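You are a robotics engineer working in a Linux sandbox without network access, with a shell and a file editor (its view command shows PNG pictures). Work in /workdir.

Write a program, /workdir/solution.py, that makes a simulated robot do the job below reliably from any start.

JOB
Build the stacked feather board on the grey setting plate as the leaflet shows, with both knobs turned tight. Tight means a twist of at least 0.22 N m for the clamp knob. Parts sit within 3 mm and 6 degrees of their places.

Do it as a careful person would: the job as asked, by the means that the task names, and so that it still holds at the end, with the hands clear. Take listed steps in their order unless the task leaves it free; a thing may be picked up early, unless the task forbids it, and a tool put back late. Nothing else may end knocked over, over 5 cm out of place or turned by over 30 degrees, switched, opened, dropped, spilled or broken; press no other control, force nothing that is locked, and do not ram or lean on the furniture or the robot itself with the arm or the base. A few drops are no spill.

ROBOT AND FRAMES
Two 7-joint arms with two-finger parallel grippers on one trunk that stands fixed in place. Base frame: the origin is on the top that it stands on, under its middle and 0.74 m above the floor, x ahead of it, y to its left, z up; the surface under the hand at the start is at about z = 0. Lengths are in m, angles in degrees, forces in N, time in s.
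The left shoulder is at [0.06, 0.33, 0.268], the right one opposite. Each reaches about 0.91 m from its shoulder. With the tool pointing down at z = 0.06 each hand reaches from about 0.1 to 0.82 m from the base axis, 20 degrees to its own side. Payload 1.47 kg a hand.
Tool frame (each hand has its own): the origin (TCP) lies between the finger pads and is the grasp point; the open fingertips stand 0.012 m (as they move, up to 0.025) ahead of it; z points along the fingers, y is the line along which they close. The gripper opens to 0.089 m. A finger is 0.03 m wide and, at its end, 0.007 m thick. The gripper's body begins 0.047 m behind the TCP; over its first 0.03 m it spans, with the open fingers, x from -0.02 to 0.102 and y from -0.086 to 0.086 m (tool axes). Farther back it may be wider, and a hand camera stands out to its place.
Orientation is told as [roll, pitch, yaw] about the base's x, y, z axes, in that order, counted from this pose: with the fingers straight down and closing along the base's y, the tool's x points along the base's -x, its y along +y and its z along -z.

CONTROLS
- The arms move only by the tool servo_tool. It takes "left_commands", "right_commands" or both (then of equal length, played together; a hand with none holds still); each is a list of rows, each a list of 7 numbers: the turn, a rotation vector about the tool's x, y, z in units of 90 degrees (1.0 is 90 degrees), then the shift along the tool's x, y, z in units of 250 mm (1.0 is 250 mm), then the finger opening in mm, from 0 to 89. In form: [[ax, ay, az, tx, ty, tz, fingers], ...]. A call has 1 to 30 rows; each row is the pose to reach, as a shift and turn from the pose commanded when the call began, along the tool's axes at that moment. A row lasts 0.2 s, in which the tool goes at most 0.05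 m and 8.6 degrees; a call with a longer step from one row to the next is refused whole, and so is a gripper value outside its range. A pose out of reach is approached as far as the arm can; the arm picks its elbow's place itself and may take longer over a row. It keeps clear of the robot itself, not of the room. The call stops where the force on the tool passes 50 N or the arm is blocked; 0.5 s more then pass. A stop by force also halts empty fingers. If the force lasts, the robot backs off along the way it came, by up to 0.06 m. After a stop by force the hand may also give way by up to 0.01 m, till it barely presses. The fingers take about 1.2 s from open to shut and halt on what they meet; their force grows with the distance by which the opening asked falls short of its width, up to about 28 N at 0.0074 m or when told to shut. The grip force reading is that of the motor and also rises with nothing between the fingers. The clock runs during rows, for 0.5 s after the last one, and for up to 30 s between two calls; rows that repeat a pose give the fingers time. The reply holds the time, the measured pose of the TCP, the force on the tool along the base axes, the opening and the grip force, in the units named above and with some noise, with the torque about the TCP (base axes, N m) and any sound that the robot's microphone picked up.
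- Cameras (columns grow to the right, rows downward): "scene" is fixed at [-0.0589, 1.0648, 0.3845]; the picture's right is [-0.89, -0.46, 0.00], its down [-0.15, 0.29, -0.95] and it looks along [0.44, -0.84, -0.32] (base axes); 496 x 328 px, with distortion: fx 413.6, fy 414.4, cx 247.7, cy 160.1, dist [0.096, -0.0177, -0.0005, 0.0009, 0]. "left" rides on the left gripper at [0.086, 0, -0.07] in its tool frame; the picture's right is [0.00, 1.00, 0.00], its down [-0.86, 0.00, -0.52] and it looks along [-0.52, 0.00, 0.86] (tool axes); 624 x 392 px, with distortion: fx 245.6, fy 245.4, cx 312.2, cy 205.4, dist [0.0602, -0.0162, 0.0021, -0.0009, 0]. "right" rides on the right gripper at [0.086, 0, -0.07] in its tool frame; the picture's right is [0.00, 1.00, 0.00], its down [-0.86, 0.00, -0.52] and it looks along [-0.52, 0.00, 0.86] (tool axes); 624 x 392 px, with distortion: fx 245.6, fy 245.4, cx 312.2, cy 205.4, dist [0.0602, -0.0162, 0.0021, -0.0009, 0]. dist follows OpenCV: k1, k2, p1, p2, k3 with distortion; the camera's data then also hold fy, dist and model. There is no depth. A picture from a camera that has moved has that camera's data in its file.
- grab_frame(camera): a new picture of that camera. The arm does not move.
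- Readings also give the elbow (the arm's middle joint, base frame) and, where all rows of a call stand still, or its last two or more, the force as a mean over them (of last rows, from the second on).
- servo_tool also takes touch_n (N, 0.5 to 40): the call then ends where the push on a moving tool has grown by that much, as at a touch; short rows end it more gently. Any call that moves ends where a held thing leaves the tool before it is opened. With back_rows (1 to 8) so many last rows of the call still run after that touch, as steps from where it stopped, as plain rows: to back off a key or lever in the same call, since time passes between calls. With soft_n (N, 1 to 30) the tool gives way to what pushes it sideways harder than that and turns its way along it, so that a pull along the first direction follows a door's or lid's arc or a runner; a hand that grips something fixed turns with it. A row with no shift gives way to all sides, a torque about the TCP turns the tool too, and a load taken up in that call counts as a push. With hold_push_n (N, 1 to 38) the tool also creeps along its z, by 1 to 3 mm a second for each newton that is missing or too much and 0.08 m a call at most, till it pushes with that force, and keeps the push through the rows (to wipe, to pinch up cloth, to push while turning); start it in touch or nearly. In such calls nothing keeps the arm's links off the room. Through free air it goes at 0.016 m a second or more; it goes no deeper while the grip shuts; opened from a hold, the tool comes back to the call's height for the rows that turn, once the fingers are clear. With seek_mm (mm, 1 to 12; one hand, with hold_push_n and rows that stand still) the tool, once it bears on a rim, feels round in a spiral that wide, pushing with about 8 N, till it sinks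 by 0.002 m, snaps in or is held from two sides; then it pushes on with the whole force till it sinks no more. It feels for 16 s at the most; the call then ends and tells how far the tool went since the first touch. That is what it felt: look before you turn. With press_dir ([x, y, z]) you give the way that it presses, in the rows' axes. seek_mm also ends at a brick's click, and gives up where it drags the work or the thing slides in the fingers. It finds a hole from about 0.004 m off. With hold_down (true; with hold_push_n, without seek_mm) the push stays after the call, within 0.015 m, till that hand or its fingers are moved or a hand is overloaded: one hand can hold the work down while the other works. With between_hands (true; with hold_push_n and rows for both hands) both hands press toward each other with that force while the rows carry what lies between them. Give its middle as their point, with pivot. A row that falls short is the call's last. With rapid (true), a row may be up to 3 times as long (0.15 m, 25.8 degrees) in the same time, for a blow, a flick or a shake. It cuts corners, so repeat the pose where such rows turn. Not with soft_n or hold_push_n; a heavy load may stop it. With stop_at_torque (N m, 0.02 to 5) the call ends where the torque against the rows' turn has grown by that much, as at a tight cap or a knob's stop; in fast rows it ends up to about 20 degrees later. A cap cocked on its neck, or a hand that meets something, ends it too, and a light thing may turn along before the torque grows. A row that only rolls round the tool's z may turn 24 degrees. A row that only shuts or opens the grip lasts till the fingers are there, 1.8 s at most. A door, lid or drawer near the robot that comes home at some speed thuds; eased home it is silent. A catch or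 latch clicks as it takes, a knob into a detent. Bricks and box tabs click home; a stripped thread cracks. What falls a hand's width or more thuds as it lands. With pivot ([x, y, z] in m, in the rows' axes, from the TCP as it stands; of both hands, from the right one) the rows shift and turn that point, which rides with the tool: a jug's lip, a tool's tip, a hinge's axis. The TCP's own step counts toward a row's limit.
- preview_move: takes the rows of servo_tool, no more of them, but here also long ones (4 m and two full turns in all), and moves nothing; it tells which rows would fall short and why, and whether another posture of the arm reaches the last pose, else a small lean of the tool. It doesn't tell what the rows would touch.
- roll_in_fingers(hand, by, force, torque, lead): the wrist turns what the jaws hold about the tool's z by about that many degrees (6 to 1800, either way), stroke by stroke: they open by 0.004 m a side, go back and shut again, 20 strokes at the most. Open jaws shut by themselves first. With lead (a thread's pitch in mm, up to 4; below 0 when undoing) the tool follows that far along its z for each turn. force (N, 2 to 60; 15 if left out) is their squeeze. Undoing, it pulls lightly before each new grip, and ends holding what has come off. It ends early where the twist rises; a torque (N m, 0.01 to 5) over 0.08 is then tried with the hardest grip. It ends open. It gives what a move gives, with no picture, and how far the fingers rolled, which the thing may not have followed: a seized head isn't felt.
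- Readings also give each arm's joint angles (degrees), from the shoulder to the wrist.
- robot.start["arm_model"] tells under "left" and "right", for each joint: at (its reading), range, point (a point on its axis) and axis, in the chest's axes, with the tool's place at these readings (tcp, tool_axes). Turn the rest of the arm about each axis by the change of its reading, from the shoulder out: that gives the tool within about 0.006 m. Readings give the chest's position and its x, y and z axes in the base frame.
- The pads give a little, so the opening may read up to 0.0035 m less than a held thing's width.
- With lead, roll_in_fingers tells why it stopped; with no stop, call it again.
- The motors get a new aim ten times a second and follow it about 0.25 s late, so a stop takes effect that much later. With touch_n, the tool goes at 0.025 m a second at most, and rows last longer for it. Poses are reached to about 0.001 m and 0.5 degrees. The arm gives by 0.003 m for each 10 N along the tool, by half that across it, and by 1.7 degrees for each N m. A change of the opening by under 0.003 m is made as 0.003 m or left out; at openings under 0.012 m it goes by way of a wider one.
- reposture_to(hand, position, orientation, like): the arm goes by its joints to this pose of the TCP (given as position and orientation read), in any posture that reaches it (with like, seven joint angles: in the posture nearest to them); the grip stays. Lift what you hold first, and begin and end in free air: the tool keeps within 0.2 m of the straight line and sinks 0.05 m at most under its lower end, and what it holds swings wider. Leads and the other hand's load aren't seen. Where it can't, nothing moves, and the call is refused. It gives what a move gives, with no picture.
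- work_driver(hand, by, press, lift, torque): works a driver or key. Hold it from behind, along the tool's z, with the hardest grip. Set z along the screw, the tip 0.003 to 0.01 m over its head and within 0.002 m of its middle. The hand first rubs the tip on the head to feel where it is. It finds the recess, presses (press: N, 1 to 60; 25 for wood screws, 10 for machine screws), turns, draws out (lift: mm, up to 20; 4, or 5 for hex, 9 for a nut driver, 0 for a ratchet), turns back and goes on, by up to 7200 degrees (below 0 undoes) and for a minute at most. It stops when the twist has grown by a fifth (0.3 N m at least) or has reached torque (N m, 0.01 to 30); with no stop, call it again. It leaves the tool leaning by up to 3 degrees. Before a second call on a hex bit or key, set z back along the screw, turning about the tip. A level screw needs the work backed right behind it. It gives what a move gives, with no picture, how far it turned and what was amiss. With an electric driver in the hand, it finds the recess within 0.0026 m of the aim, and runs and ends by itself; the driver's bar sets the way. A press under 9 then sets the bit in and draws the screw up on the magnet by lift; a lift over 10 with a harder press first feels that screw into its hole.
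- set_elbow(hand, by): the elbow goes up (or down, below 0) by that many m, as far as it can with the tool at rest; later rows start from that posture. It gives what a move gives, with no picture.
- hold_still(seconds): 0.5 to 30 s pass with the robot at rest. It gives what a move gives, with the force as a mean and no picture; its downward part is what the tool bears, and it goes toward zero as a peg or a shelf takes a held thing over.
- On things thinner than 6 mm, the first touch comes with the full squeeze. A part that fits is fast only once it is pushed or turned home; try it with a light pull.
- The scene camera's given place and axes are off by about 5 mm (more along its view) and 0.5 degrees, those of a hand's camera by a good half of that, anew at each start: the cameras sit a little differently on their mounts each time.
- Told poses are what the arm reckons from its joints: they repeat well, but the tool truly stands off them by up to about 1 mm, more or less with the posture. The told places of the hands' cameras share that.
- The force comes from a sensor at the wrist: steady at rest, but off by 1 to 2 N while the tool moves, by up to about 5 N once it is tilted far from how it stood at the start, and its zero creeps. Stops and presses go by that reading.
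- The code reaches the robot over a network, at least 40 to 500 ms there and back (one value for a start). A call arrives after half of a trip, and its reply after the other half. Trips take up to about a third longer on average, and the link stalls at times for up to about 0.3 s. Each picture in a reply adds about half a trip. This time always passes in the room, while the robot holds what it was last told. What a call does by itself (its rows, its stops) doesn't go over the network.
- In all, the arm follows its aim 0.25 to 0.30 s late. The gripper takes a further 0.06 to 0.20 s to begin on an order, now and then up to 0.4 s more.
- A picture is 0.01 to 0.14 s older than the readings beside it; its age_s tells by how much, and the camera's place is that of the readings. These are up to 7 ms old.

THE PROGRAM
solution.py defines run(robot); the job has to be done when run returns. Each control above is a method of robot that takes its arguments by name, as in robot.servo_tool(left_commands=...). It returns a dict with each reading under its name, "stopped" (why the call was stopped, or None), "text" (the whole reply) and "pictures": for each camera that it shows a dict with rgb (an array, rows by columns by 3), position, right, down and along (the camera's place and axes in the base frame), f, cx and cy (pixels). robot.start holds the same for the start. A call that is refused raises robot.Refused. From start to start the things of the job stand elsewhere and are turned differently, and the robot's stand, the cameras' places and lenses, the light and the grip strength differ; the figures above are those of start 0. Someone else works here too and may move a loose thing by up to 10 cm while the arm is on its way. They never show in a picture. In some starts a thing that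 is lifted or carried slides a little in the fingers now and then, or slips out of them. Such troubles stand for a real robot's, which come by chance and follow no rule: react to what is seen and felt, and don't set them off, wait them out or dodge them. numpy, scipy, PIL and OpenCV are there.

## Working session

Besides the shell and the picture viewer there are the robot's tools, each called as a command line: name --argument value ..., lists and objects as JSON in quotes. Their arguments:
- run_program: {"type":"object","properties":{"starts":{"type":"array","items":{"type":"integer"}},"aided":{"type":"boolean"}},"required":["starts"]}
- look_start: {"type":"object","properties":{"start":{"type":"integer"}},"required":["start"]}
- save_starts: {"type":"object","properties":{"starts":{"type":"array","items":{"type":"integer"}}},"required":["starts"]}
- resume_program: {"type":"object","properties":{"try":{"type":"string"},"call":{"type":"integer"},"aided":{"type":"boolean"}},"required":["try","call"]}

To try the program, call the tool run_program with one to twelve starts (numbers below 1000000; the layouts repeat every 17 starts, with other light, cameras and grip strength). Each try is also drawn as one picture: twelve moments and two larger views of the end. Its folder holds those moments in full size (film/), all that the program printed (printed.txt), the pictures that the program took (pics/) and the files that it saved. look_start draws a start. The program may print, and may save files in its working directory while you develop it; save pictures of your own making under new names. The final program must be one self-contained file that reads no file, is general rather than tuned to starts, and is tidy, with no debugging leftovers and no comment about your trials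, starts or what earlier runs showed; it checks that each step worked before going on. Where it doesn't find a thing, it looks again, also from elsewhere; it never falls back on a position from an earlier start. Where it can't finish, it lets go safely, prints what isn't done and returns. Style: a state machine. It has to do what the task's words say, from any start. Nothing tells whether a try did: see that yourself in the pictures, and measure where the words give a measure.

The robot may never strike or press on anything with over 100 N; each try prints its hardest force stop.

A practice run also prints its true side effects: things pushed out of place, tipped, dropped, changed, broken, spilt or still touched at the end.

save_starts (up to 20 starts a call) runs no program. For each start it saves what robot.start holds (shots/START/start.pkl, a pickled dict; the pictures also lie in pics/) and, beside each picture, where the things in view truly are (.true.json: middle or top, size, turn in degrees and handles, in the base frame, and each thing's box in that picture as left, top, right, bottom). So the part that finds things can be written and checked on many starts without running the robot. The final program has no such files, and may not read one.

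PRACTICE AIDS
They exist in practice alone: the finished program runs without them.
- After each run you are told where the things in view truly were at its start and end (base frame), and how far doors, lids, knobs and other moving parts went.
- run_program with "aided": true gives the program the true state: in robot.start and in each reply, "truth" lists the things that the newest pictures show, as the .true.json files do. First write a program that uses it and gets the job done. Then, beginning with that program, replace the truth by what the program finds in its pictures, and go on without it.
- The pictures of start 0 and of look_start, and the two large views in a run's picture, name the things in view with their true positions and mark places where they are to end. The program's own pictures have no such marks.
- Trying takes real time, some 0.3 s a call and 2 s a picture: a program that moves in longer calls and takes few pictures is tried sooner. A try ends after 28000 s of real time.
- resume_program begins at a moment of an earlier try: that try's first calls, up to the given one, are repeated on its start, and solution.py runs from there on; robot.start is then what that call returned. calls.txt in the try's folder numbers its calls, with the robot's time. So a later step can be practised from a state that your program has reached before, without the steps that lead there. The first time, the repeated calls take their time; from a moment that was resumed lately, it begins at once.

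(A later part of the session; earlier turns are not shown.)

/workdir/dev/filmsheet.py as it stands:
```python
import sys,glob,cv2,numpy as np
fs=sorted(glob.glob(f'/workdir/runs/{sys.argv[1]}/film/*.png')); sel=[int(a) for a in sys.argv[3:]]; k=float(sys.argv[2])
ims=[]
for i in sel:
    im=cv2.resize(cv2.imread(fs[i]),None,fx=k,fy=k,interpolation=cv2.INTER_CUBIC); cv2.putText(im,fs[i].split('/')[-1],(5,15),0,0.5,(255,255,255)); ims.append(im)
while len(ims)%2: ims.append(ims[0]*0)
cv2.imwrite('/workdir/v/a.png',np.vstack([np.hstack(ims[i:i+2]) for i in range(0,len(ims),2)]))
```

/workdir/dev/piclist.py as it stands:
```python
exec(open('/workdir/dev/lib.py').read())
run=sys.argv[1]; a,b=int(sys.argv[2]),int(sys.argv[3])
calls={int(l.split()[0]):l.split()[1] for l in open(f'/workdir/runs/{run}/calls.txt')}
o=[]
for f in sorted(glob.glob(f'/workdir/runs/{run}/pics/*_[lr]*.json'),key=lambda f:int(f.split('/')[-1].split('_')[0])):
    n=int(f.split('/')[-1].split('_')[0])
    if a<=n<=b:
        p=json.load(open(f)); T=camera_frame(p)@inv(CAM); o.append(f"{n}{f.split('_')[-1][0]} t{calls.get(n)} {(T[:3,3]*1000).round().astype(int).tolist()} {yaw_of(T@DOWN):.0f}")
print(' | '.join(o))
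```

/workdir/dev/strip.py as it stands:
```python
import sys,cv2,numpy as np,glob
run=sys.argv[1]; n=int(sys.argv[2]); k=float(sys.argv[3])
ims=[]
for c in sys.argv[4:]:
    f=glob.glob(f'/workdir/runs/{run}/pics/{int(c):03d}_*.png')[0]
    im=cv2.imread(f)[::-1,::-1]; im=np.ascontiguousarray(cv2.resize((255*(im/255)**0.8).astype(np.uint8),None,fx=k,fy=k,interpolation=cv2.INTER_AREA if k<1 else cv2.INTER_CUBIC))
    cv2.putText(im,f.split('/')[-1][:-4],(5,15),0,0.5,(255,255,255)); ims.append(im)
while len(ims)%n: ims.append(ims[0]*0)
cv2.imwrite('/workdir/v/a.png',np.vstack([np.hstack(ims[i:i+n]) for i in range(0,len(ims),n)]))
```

View /workdir/v/a.png

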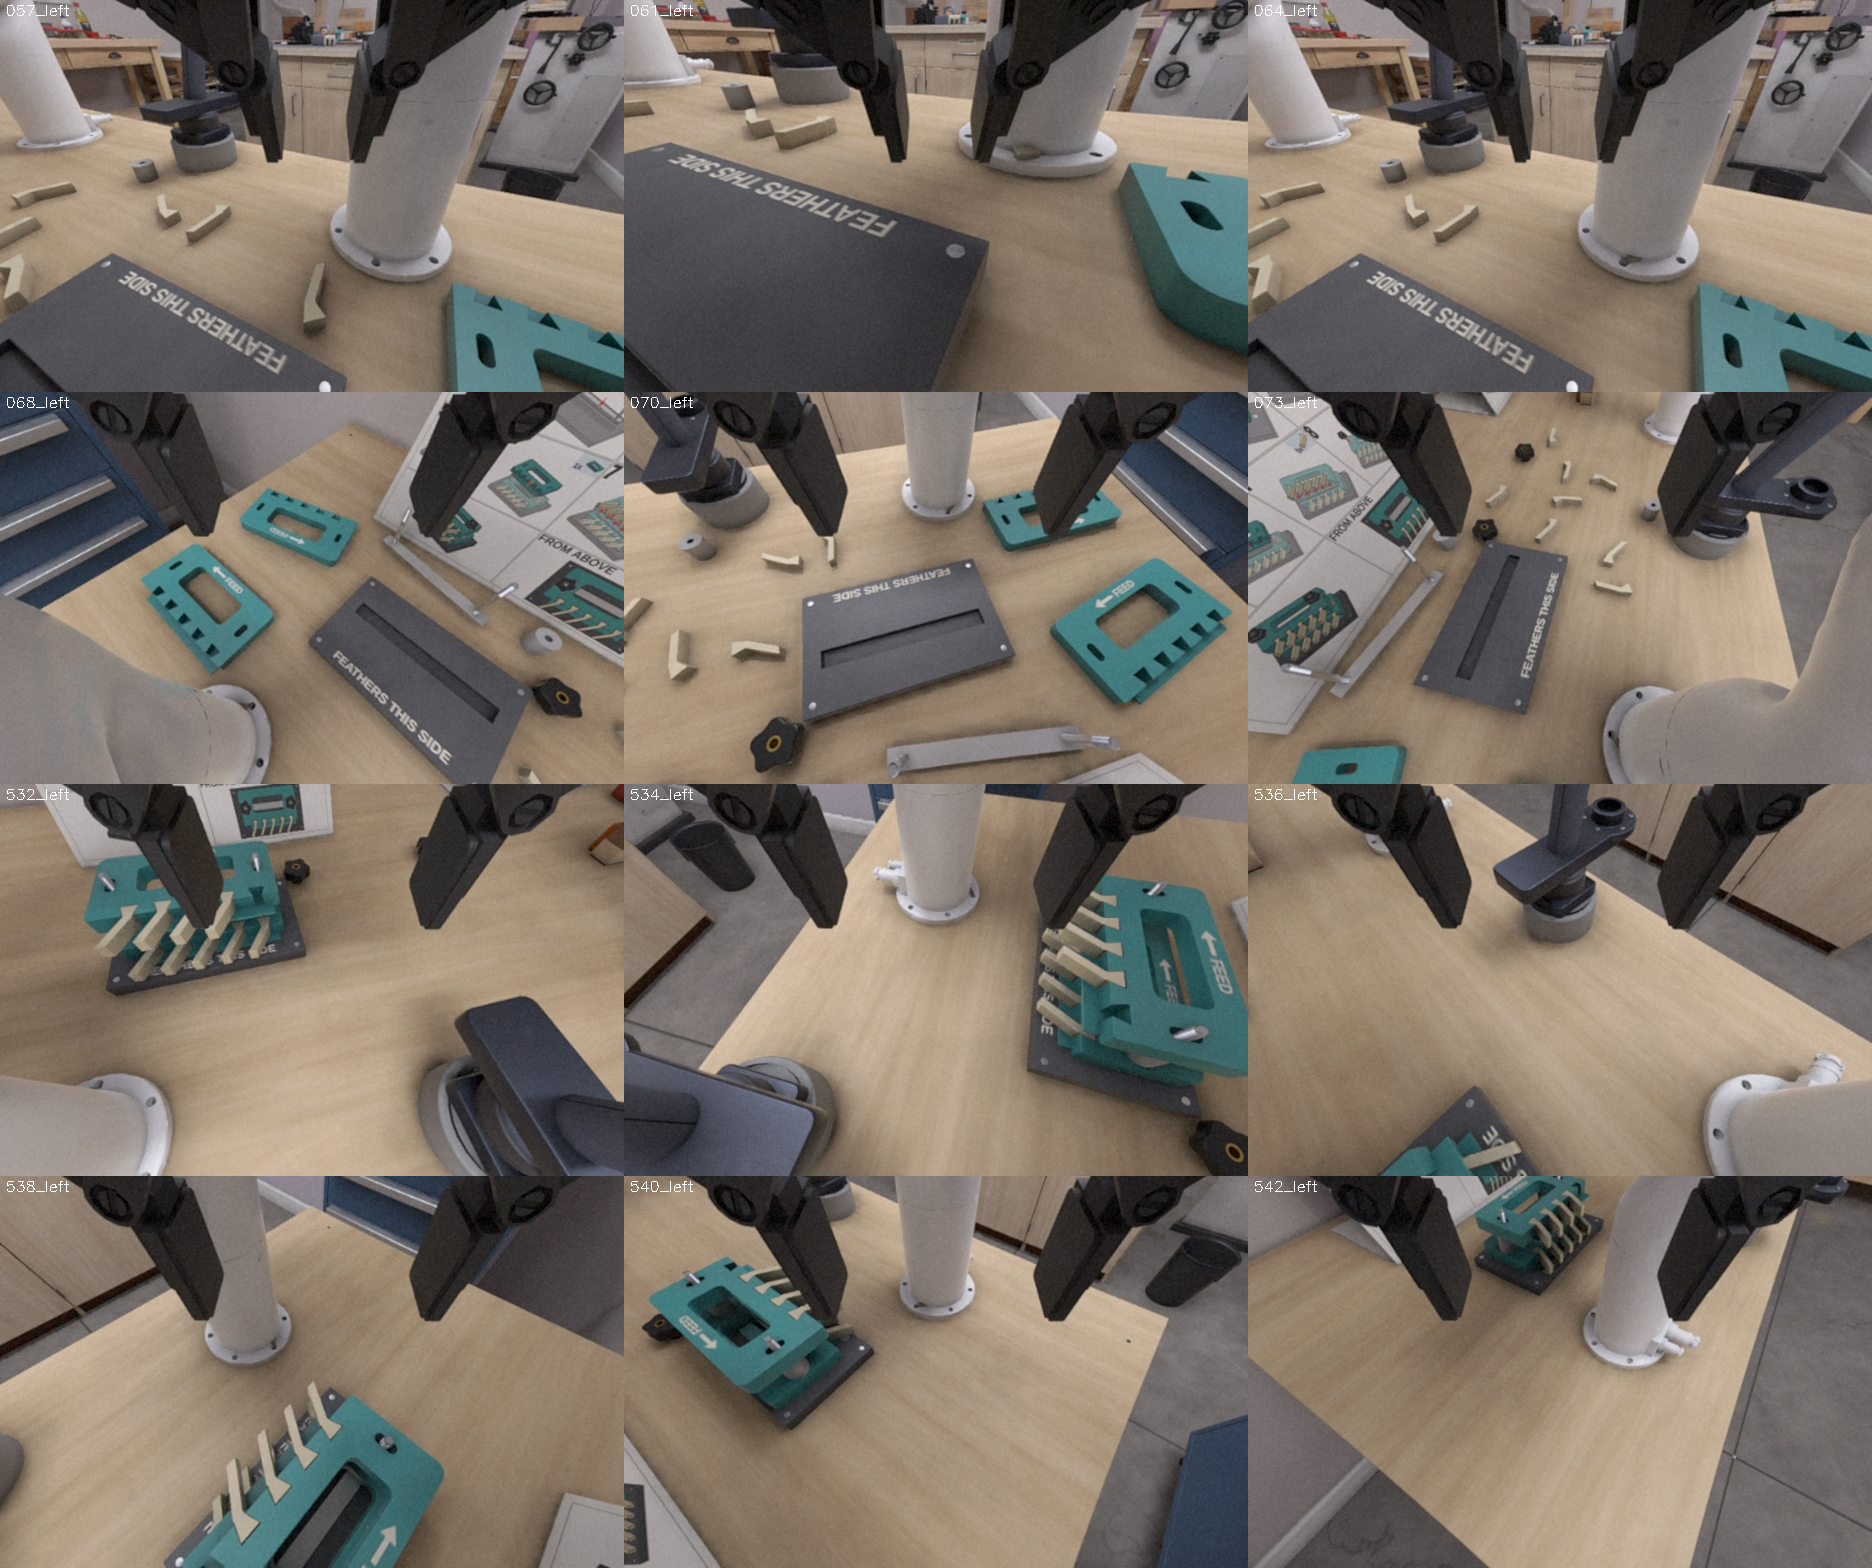

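```bash
cd /workdir; python dev/piclist.py 054_start113 270 420; python dev/filmsheet.py 054_start113 1.5 5 6 7 8
```

```text
272r t462.3 [276, 12, 171] 150 | 276r t468.8 [218, -28, 171] -120 | 280r t473.6 [218, -27, 65] -120 | 287r t485.1 [349, 148, 145] -120 | 294r t501.9 [349, 149, 171] -120 | 306r t535.8 [385, 70, 171] -90 | 310r t547.6 [93, -215, 171] 120 | 315r t561.1 [92, -215, 65] 120 | 323r t579.9 [90, -174, 185] 137 | 326r t593.0 [90, -174, 200] 139 | 329r t596.7 [89, -174, 201] -101 | 333r t608.4 [89, -174, 200] 19 | 335r t612.0 [390, 130, 201] 114 | 337r t615.6 [390, 131, 201] -126 | 339r t625.7 [390, 131, 201] -6 | 342r t632.7 [522, 85, 201] 102 | 344r t642.7 [522, 85, 201] -138 | 346r t646.1 [522, 85, 200] -18 | 348r t649.6 [385, 35, 139] 115 | 350r t657.4 [395, 155, 139] -125 | 352r t661.0 [285, 103, 139] -5 | 355r t664.8 [522, 85, 201] 102 | 357r t674.9 [522, 85, 200] -138 | 359r t678.6 [522, 85, 200] -18 | 361r t682.2 [396, 30, 153] 114 | 363r t692.1 [408, 151, 153] -126 | 365r t697.1 [297, 101, 153] -6 | 368r t700.8 [522, 85, 201] 102 | 370r t704.4 [522, 85, 201] -138 | 372r t712.7 [522, 85, 200] -18 | 374r t716.9 [385, -10, 141] 112 | 376r t721.3 [402, 111, 141] -128 | 378r t724.9 [288, 65, 140] -8 | 381r t732.3 [522, 85, 201] 102 | 383r t736.6 [522, 86, 200] -138 | 385r t740.2 [522, 85, 200] -18 | 387r t743.8 [355, 110, 200] 116 | 389r t752.0 [355, 111, 201] -124 | 391r t758.8 [355, 110, 201] -4 | 394r t767.1 [380, 32, 139] 116 | 396r t769.4 [389, 153, 139] -125 | 398r t774.2 [280, 101, 139] -4 | 400r t777.6 [355, 109, 201] 116 | 402r t783.5 [355, 111, 201] -124 | 404r t787.0 [355, 110, 200] -4 | 406r t793.8 [375, -133, 201] 92 | 409r t800.6 [374, -133, 201] -148 | 411r t804.2 [374, -133, 201] -28 | 416l t813.6 [127, 127, 199] -12 | 418l t815.9 [127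, 127, 199] 108 | 420l t822.2 [128, 127, 199] -132
```

View /workdir/v/a.png

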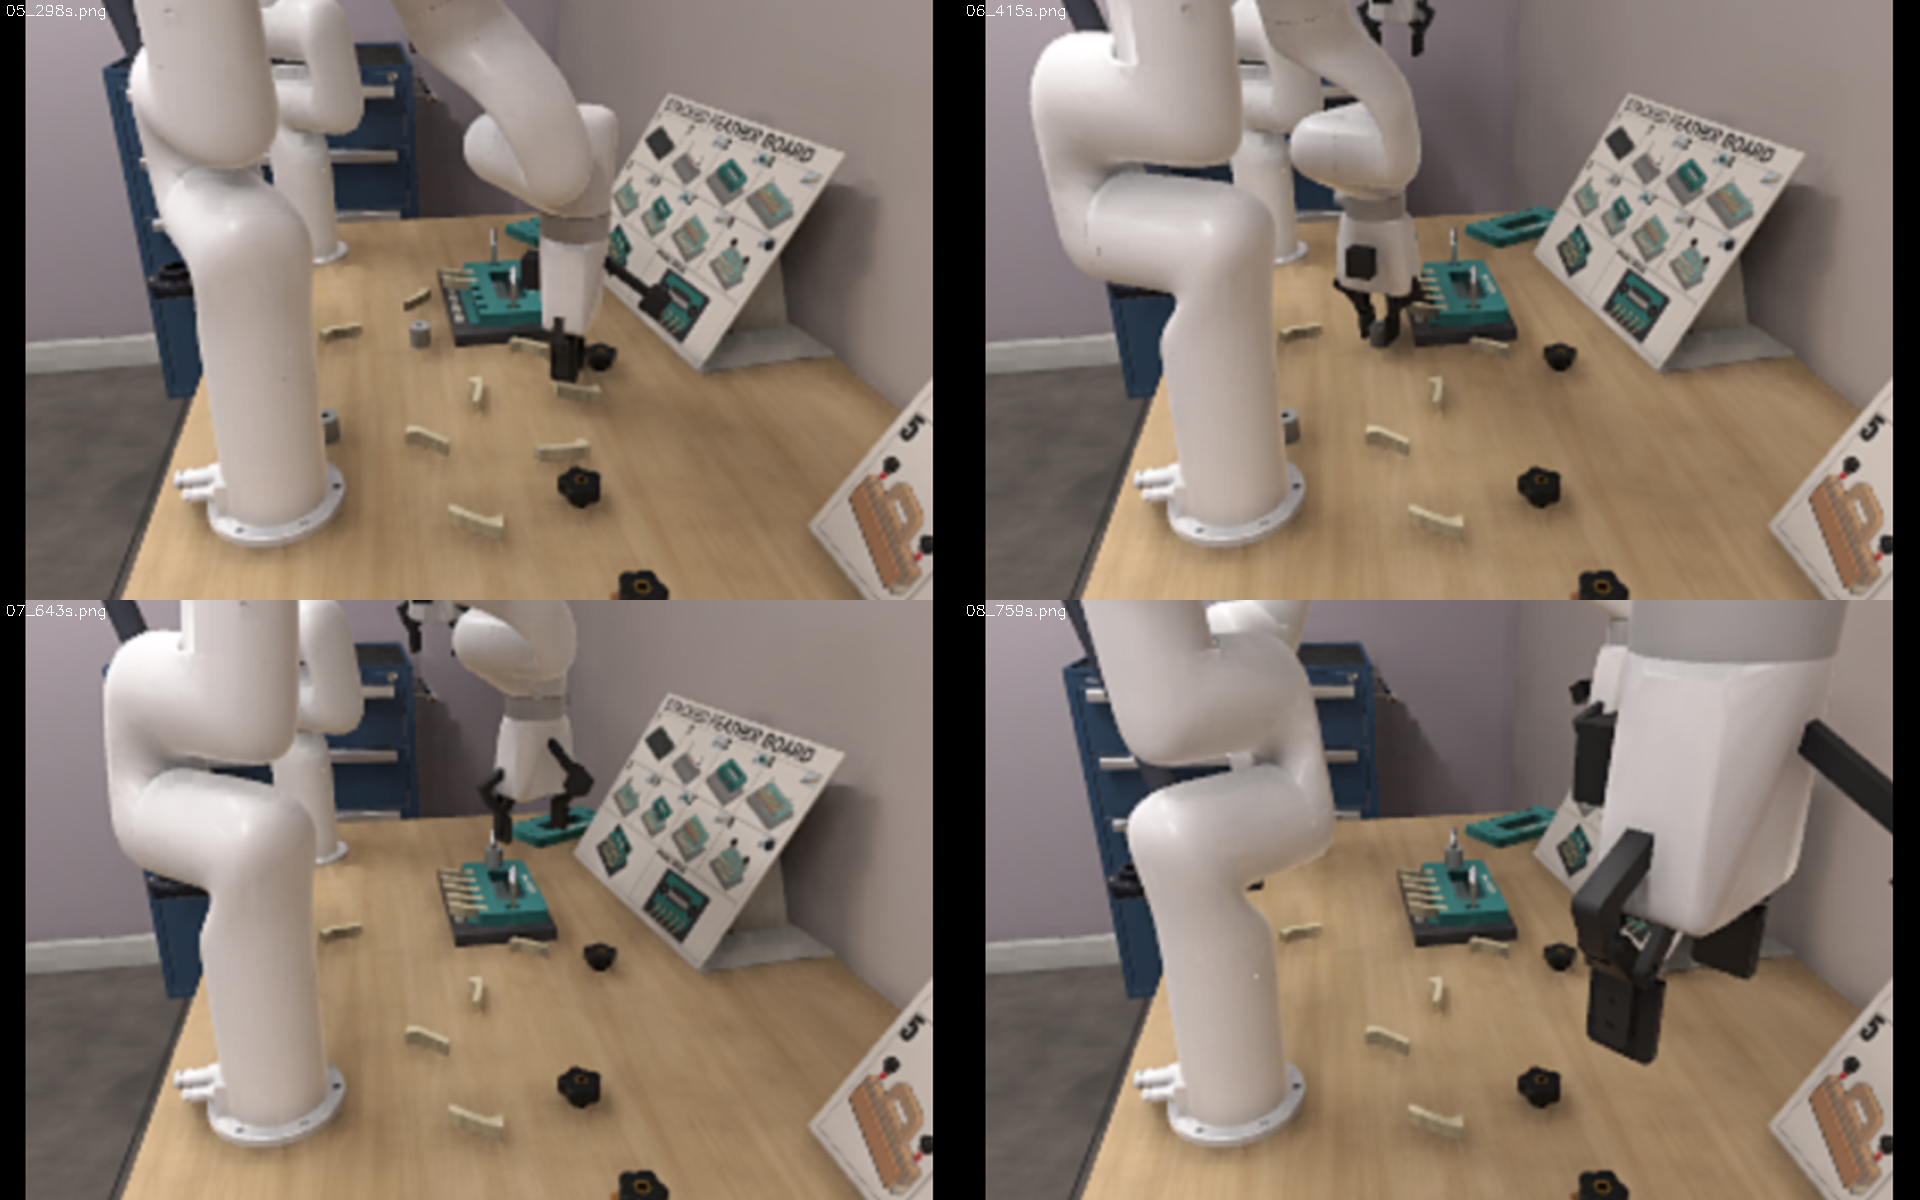

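```bash
cd /workdir; python dev/strip.py 054_start113 3 1.0 310 315 323 326 329 333 335 337 339 348 350 352; sed -n 312,324p runs/054_start113/calls.txt;  python dev/piclist.py 054_start113 420 700
```

```text
312 551.1 s reposture_to
313 551.4 s grab_frame
314 560.9 s reposture_to
315 561.1 s grab_frame
316 564.4 s reposture_to
317 564.6 s grab_frame
318 567.8 s reposture_to
319 568.0 s grab_frame
320 576.1 s reposture_to
321 576.3 s grab_frame
322 579.7 s reposture_to
323 579.9 s grab_frame
324 583.3 s reposture_to
420l t822.2 [128, 127, 199] -132 | 426r t830.5 [124, -130, 201] 132 | 428r t838.9 [125, -129, 200] -108 | 430r t841.9 [124, -131, 200] 11 | 434l t847.4 [373, 372, 199] 67 | 436l t857.5 [373, 373, 199] -172 | 438l t861.1 [373, 373, 200] -52 | 440l t864.7 [453, -213, 229] 16 | 443l t872.8 [536, -44, 229] -69 | 445l t876.4 [229, 273, 229] 128 | 447l t880.0 [259, 460, 229] -147 | 449l t889.1 [76, 506, 229] -62 | 452l t893.0 [609, 389, 200] 66 | 455l t906.8 [609, 388, 200] -174 | 457l t910.4 [609, 388, 199] -54 | 460r t914.2 [370, -378, 200] 51 | 463r t928.1 [371, -377, 201] 171 | 465r t931.6 [370, -377, 200] -69 | 468r t940.4 [67, -509, 231] 59 | 470r t944.0 [253, -472, 231] 144 | 472r t947.6 [232, -284, 230] -131 | 474r t958.0 [615, -353, 200] 58 | 477r t965.2 [615, -353, 200] 177 | 479r t975.6 [615, -353, 200] -63 | 482r t979.5 [628, -411, 270] 83 | 484r t983.0 [583, -442, 271] 168 | 488r t995.0 [622, -450, 201] -37 | 491r t1008.7 [376, -614, 201] 18 | 493r t1012.3 [376, -614, 200] 138 | 495r t1016.0 [376, -614, 200] -102 | 497r t1026.1 [141, -596, 201] -13 | 499r t1029.6 [142, -596, 200] 107 | 501r t1033.0 [141, -595, 201] -133 | 504r t1041.9 [390, 131, 201] 114 | 507r t1048.9 [390, 131, 201] -126 | 509r t1058.9 [389, 130, 201] -6 | 511r t1062.5 [348, 61, 201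] 113 | 513r t1066.1 [348, 61, 200] -126 | 515r t1073.3 [347, 60, 200] -7 | 517r t1077.8 [378, 8, 139] 114 | 519r t1080.1 [390, 130, 139] -126 | 521r t1083.7 [280, 79, 139] -6 | 524r t1091.7 [348, 60, 201] 113 | 526r t1096.7 [348, 61, 201] -127 | 528r t1099.0 [347, 61, 201] -7 | 530r t1102.6 [522, 85, 201] 102 | 532r t1106.2 [522, 85, 201] -138 | 534r t1113.2 [521, 85, 200] -18 | 536r t1116.7 [396, 29, 152] 114 | 538r t1121.1 [410, 150, 153] -126 | 540r t1124.7 [298, 101, 153] -6 | 543r t1139.1 [522, 85, 200] 102 | 545r t1145.2 [522, 85, 201] -139 | 547r t1147.5 [522, 85, 201] -18 | 549r t1149.7 [367, 103, 201] 114 | 551r t1154.3 [366, 103, 201] -125 | 553r t1157.0 [366, 103, 201] -6 | 555r t1161.5 [380, 33, 139] 115 | 557r t1165.1 [389, 155, 139] -125 | 559r t1170.8 [280, 102, 139] -4 | 561r t1174.3 [367, 102, 201] 114 | 564r t1181.3 [367, 103, 200] -126 | 566r t1186.0 [366, 102, 200] -5 | 568r t1188.7 [375, -133, 201] 92 | 570r t1190.9 [375, -133, 201] -148 | 572r t1193.2 [374, -133, 200] -28 | 577l t1204.0 [126, 126, 199] -12 | 579l t1207.6 [127, 126, 199] 108 | 581l t1216.5 [127, 126, 200] -132 | 586r t1223.9 [124, -130, 200] 132 | 589r t1235.1 [124, -130, 200] -108 | 591r t1238.7 [124, -130, 201] 12 | 595l tNone [374, 372, 199] 68 | 597l tNone [373, 373, 199] -172 | 599l tNone [373, 372, 199] -52 | 601l tNone [452, -214, 229] 16 | 603l tNone [536, -44, 229] -69 | 605l tNone [229, 273, 229] 128 | 607l tNone [260, 460, 229] -147 | 609l tNone [76, 507, 229] -62 | 612l tNone [611, 387, 200] 66 | 616l tNone [610, 388, 199] -174 | 618l tNone [610, 388, 199] -54 | 621r tNone [371, -377, 201] 51 | 623r tNone [371, -377, 201] 171 | 625r tNone [370, -377, 201] -69 | 628r tNone [67, -510, 230] 59 | 630r tNone [253, -472, 231] 144 | 632r tNone [232, -284, 230] -131 | 634r tNone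 [615, -353, 201] 58 | 637r tNone [616, -353, 201] 178 | 639r tNone [615, -353, 200] -62 | 642r tNone [376, -615, 200] 18 | 644r tNone [376, -615, 201] 138 | 647r tNone [376, -614, 201] -102 | 649r tNone [141, -596, 200] -13 | 651r tNone [141, -596, 201] 107 | 653r tNone [141, -595, 201] -133
```

View /workdir/v/a.png

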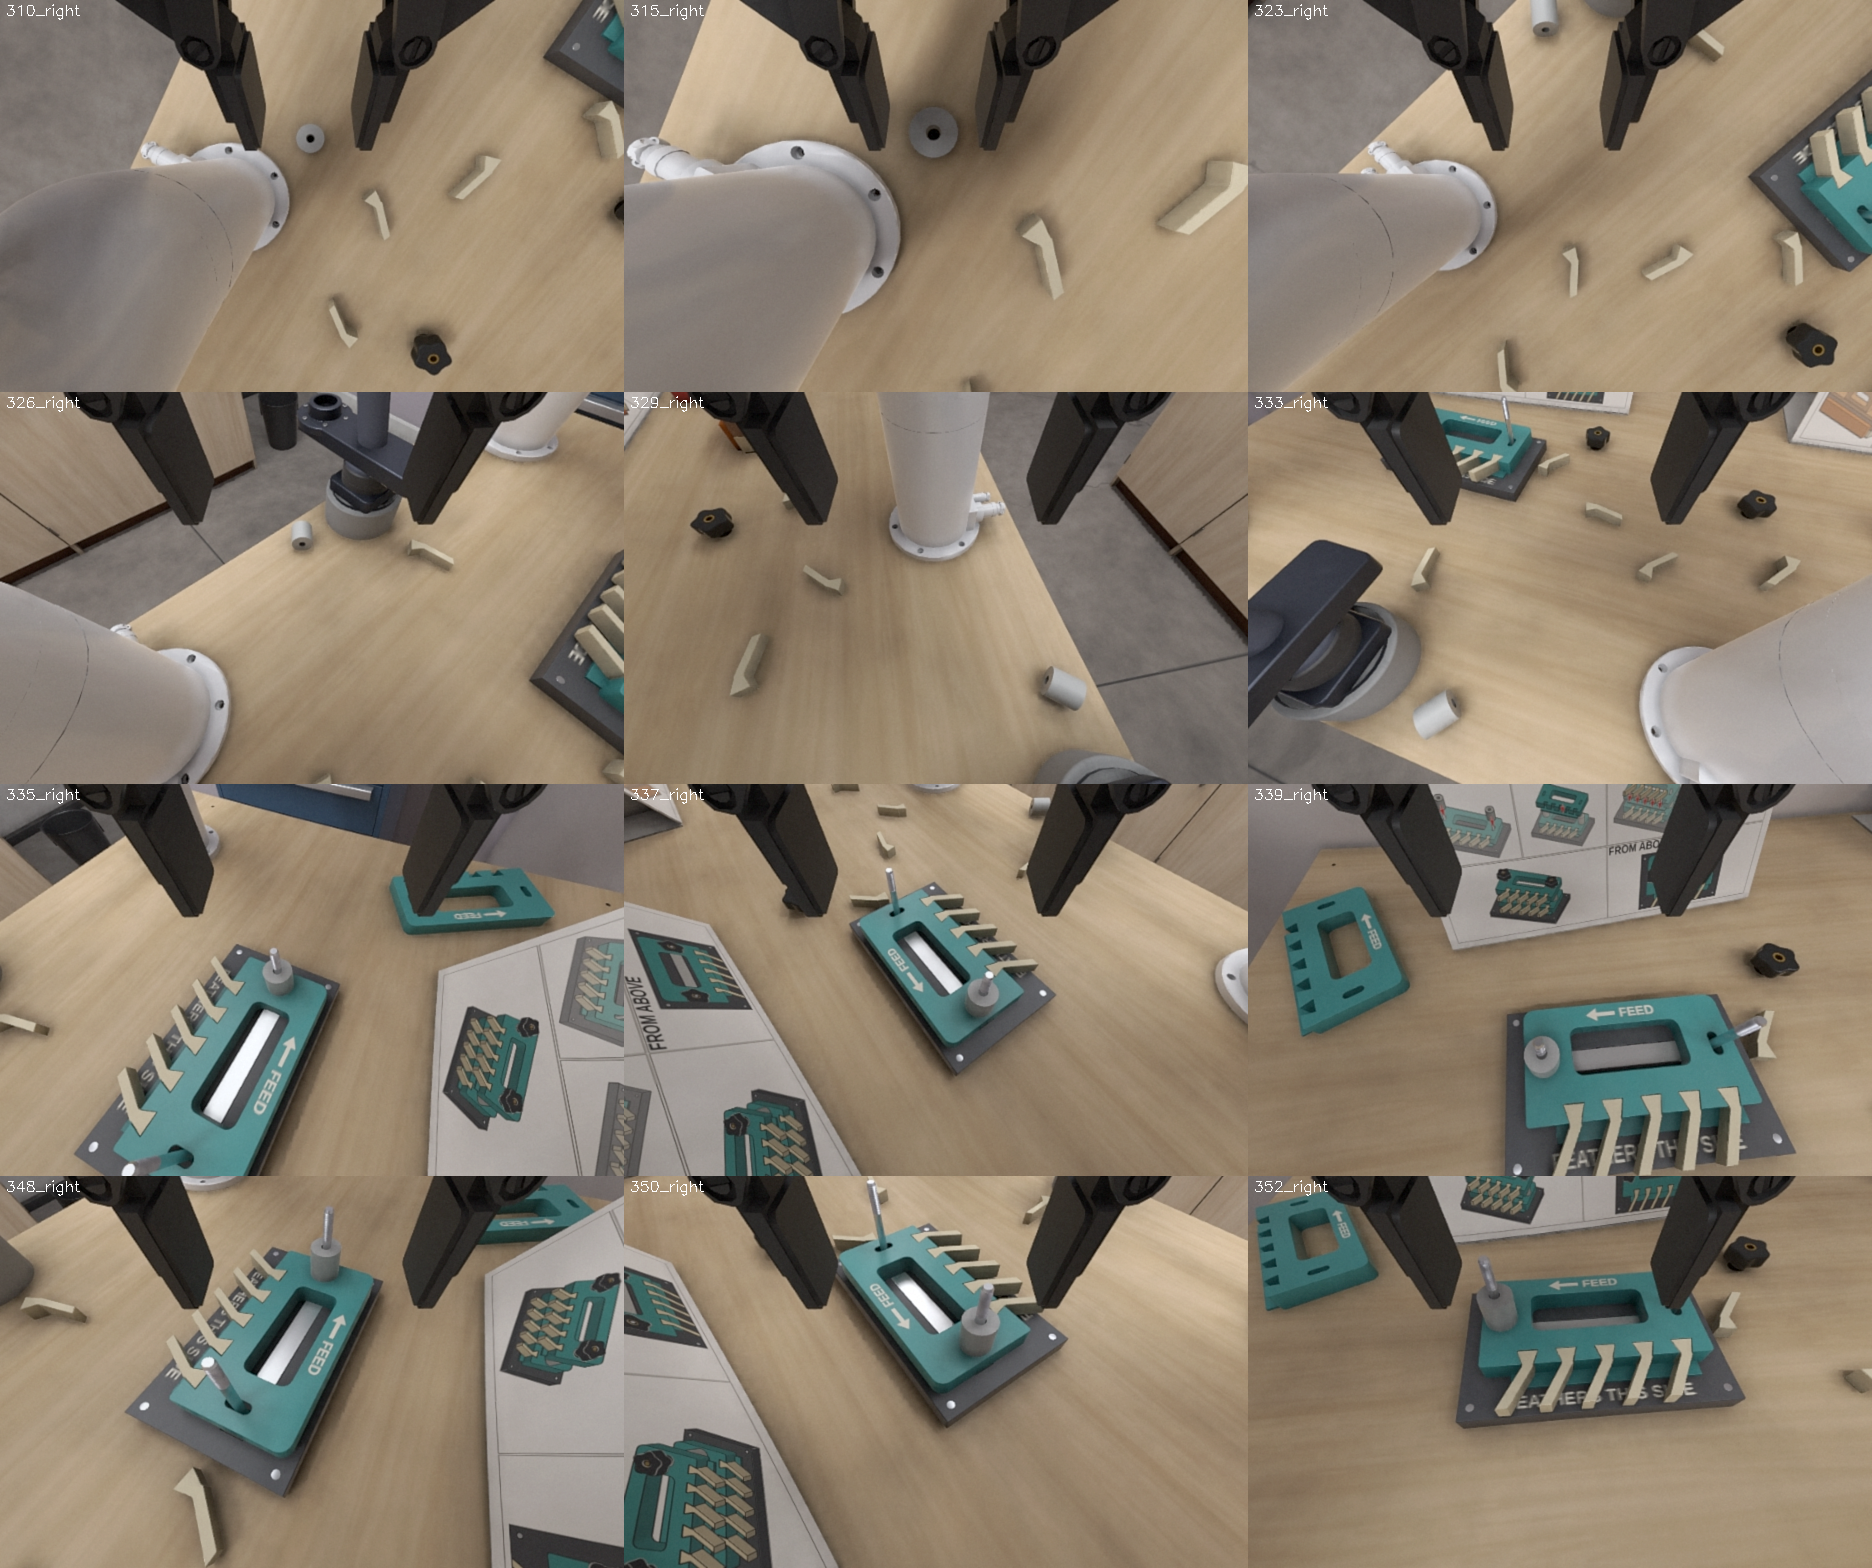

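```bash
cd /workdir; python dev/piclist.py 054_start114 40 260; sed -n 45,150p runs/054_start114/calls.txt | awk '{printf "%s:%s ",$1,substr($4,1,5)}'
```

```text
41r t80.5 [316, 222, 150] -180 | 43r t85.4 [286, 261, 171] 90 | 46r t88.1 [316, 201, 201] 20 | 49r t90.9 [306, 61, 180] 90 | 57l t101.2 [188, 237, 169] -0 | 62l t110.6 [189, 237, 64] 0 | 64l t112.5 [189, 237, 169] 0 | 68l t116.1 [214, 252, 270] 22 | 71l t122.2 [177, 237, 199] 142 | 75l t130.3 [172, 198, 269] -98 | 80l t140.9 [196, 294, 169] -180 | 84l t143.6 [196, 294, 64] -180 | 98l t167.6 [309, 397, 129] -60 | 103l t171.9 [392, 225, 169] 93 | 107l t176.1 [393, 223, 58] 93 | 115l t186.9 [299, 196, 58] 90 | 121l t194.6 [299, 196, 58] 90 | 126l t202.8 [298, 197, 58] 90 | 130l t210.1 [298, 196, 58] 90 | 138l t220.5 [298, 196, 58] 90 | 143l t228.7 [298, 196, 57] 90 | 159l t255.7 [392, 227, 129] 93 | 163l t259.1 [390, 273, 169] -87 | 167l t267.2 [389, 275, 58] -87 | 175l t280.5 [299, 196, 58] 90 | 184l t293.6 [300, 194, 170] 90 | 189l t300.4 [443, 495, 169] -102 | 193l t306.8 [443, 495, 60] -102 | 200l t319.8 [336, 222, 140] -90 | 211l t330.0 [412, 522, 129] -102 | 215l t338.5 [443, 494, 169] 78 | 219l t344.1 [444, 494, 60] 78 | 226l t357.1 [336, 221, 140] 90 | 237l t371.5 [404, 483, 129] 78 | 241l t379.5 [373, 495, 169] 78 | 245l t387.4 [372, 494, 59] 78 | 252l t397.4 [266, 206, 139] 90
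45:grab_ 46:previ 47:servo 48:servo 49:grab_ 50:servo 51:grab_ 52:repos 53:servo 54:grab_ 55:repos 56:repos 57:grab_ 58:repos 59:repos 60:grab_ 61:repos 62:previ 63:servo 64:grab_ 65:previ 66:servo 67:servo 68:grab_ 69:servo 70:servo 71:servo 72:repos 73:servo 74:servo 75:servo 76:servo 77:repos 78:servo 79:grab_ 80:repos 81:previ 82:servo 83:grab_ 84:previ 85:servo 86:servo 87:grab_ 88:servo 89:servo 90:servo 91:repos 92:servo 93:grab_ 94:servo 95:servo 96:servo 97:servo 98:servo 99:grab_ 100:servo 101:servo 102:servo 103:grab_ 104:servo 105:servo 106:servo 107:grab_ 108:servo 109:servo 110:servo 111:servo 112:servo 113:servo 114:grab_ 115:servo 116:servo 117:servo 118:grab_ 119:servo 120:servo 121:servo 122:servo 123:servo 124:servo 125:repos 126:servo 127:servo 128:servo 129:servo 130:repos 131:servo 132:grab_ 133:repos 134:previ 135:servo 136:grab_ 137:previ 138:servo 139:servo 140:grab_ 141:servo 142:servo 143:servo 144:repos 145:servo 146:grab_ 147:servo 148:servo 149:servo 150:servo 
```

```bash
cd /workdir; python dev/strip.py 054_start114 3 1.0 103 107 115 121 126 143 159 163 167 175 184 200
```

```text
(no output)
```

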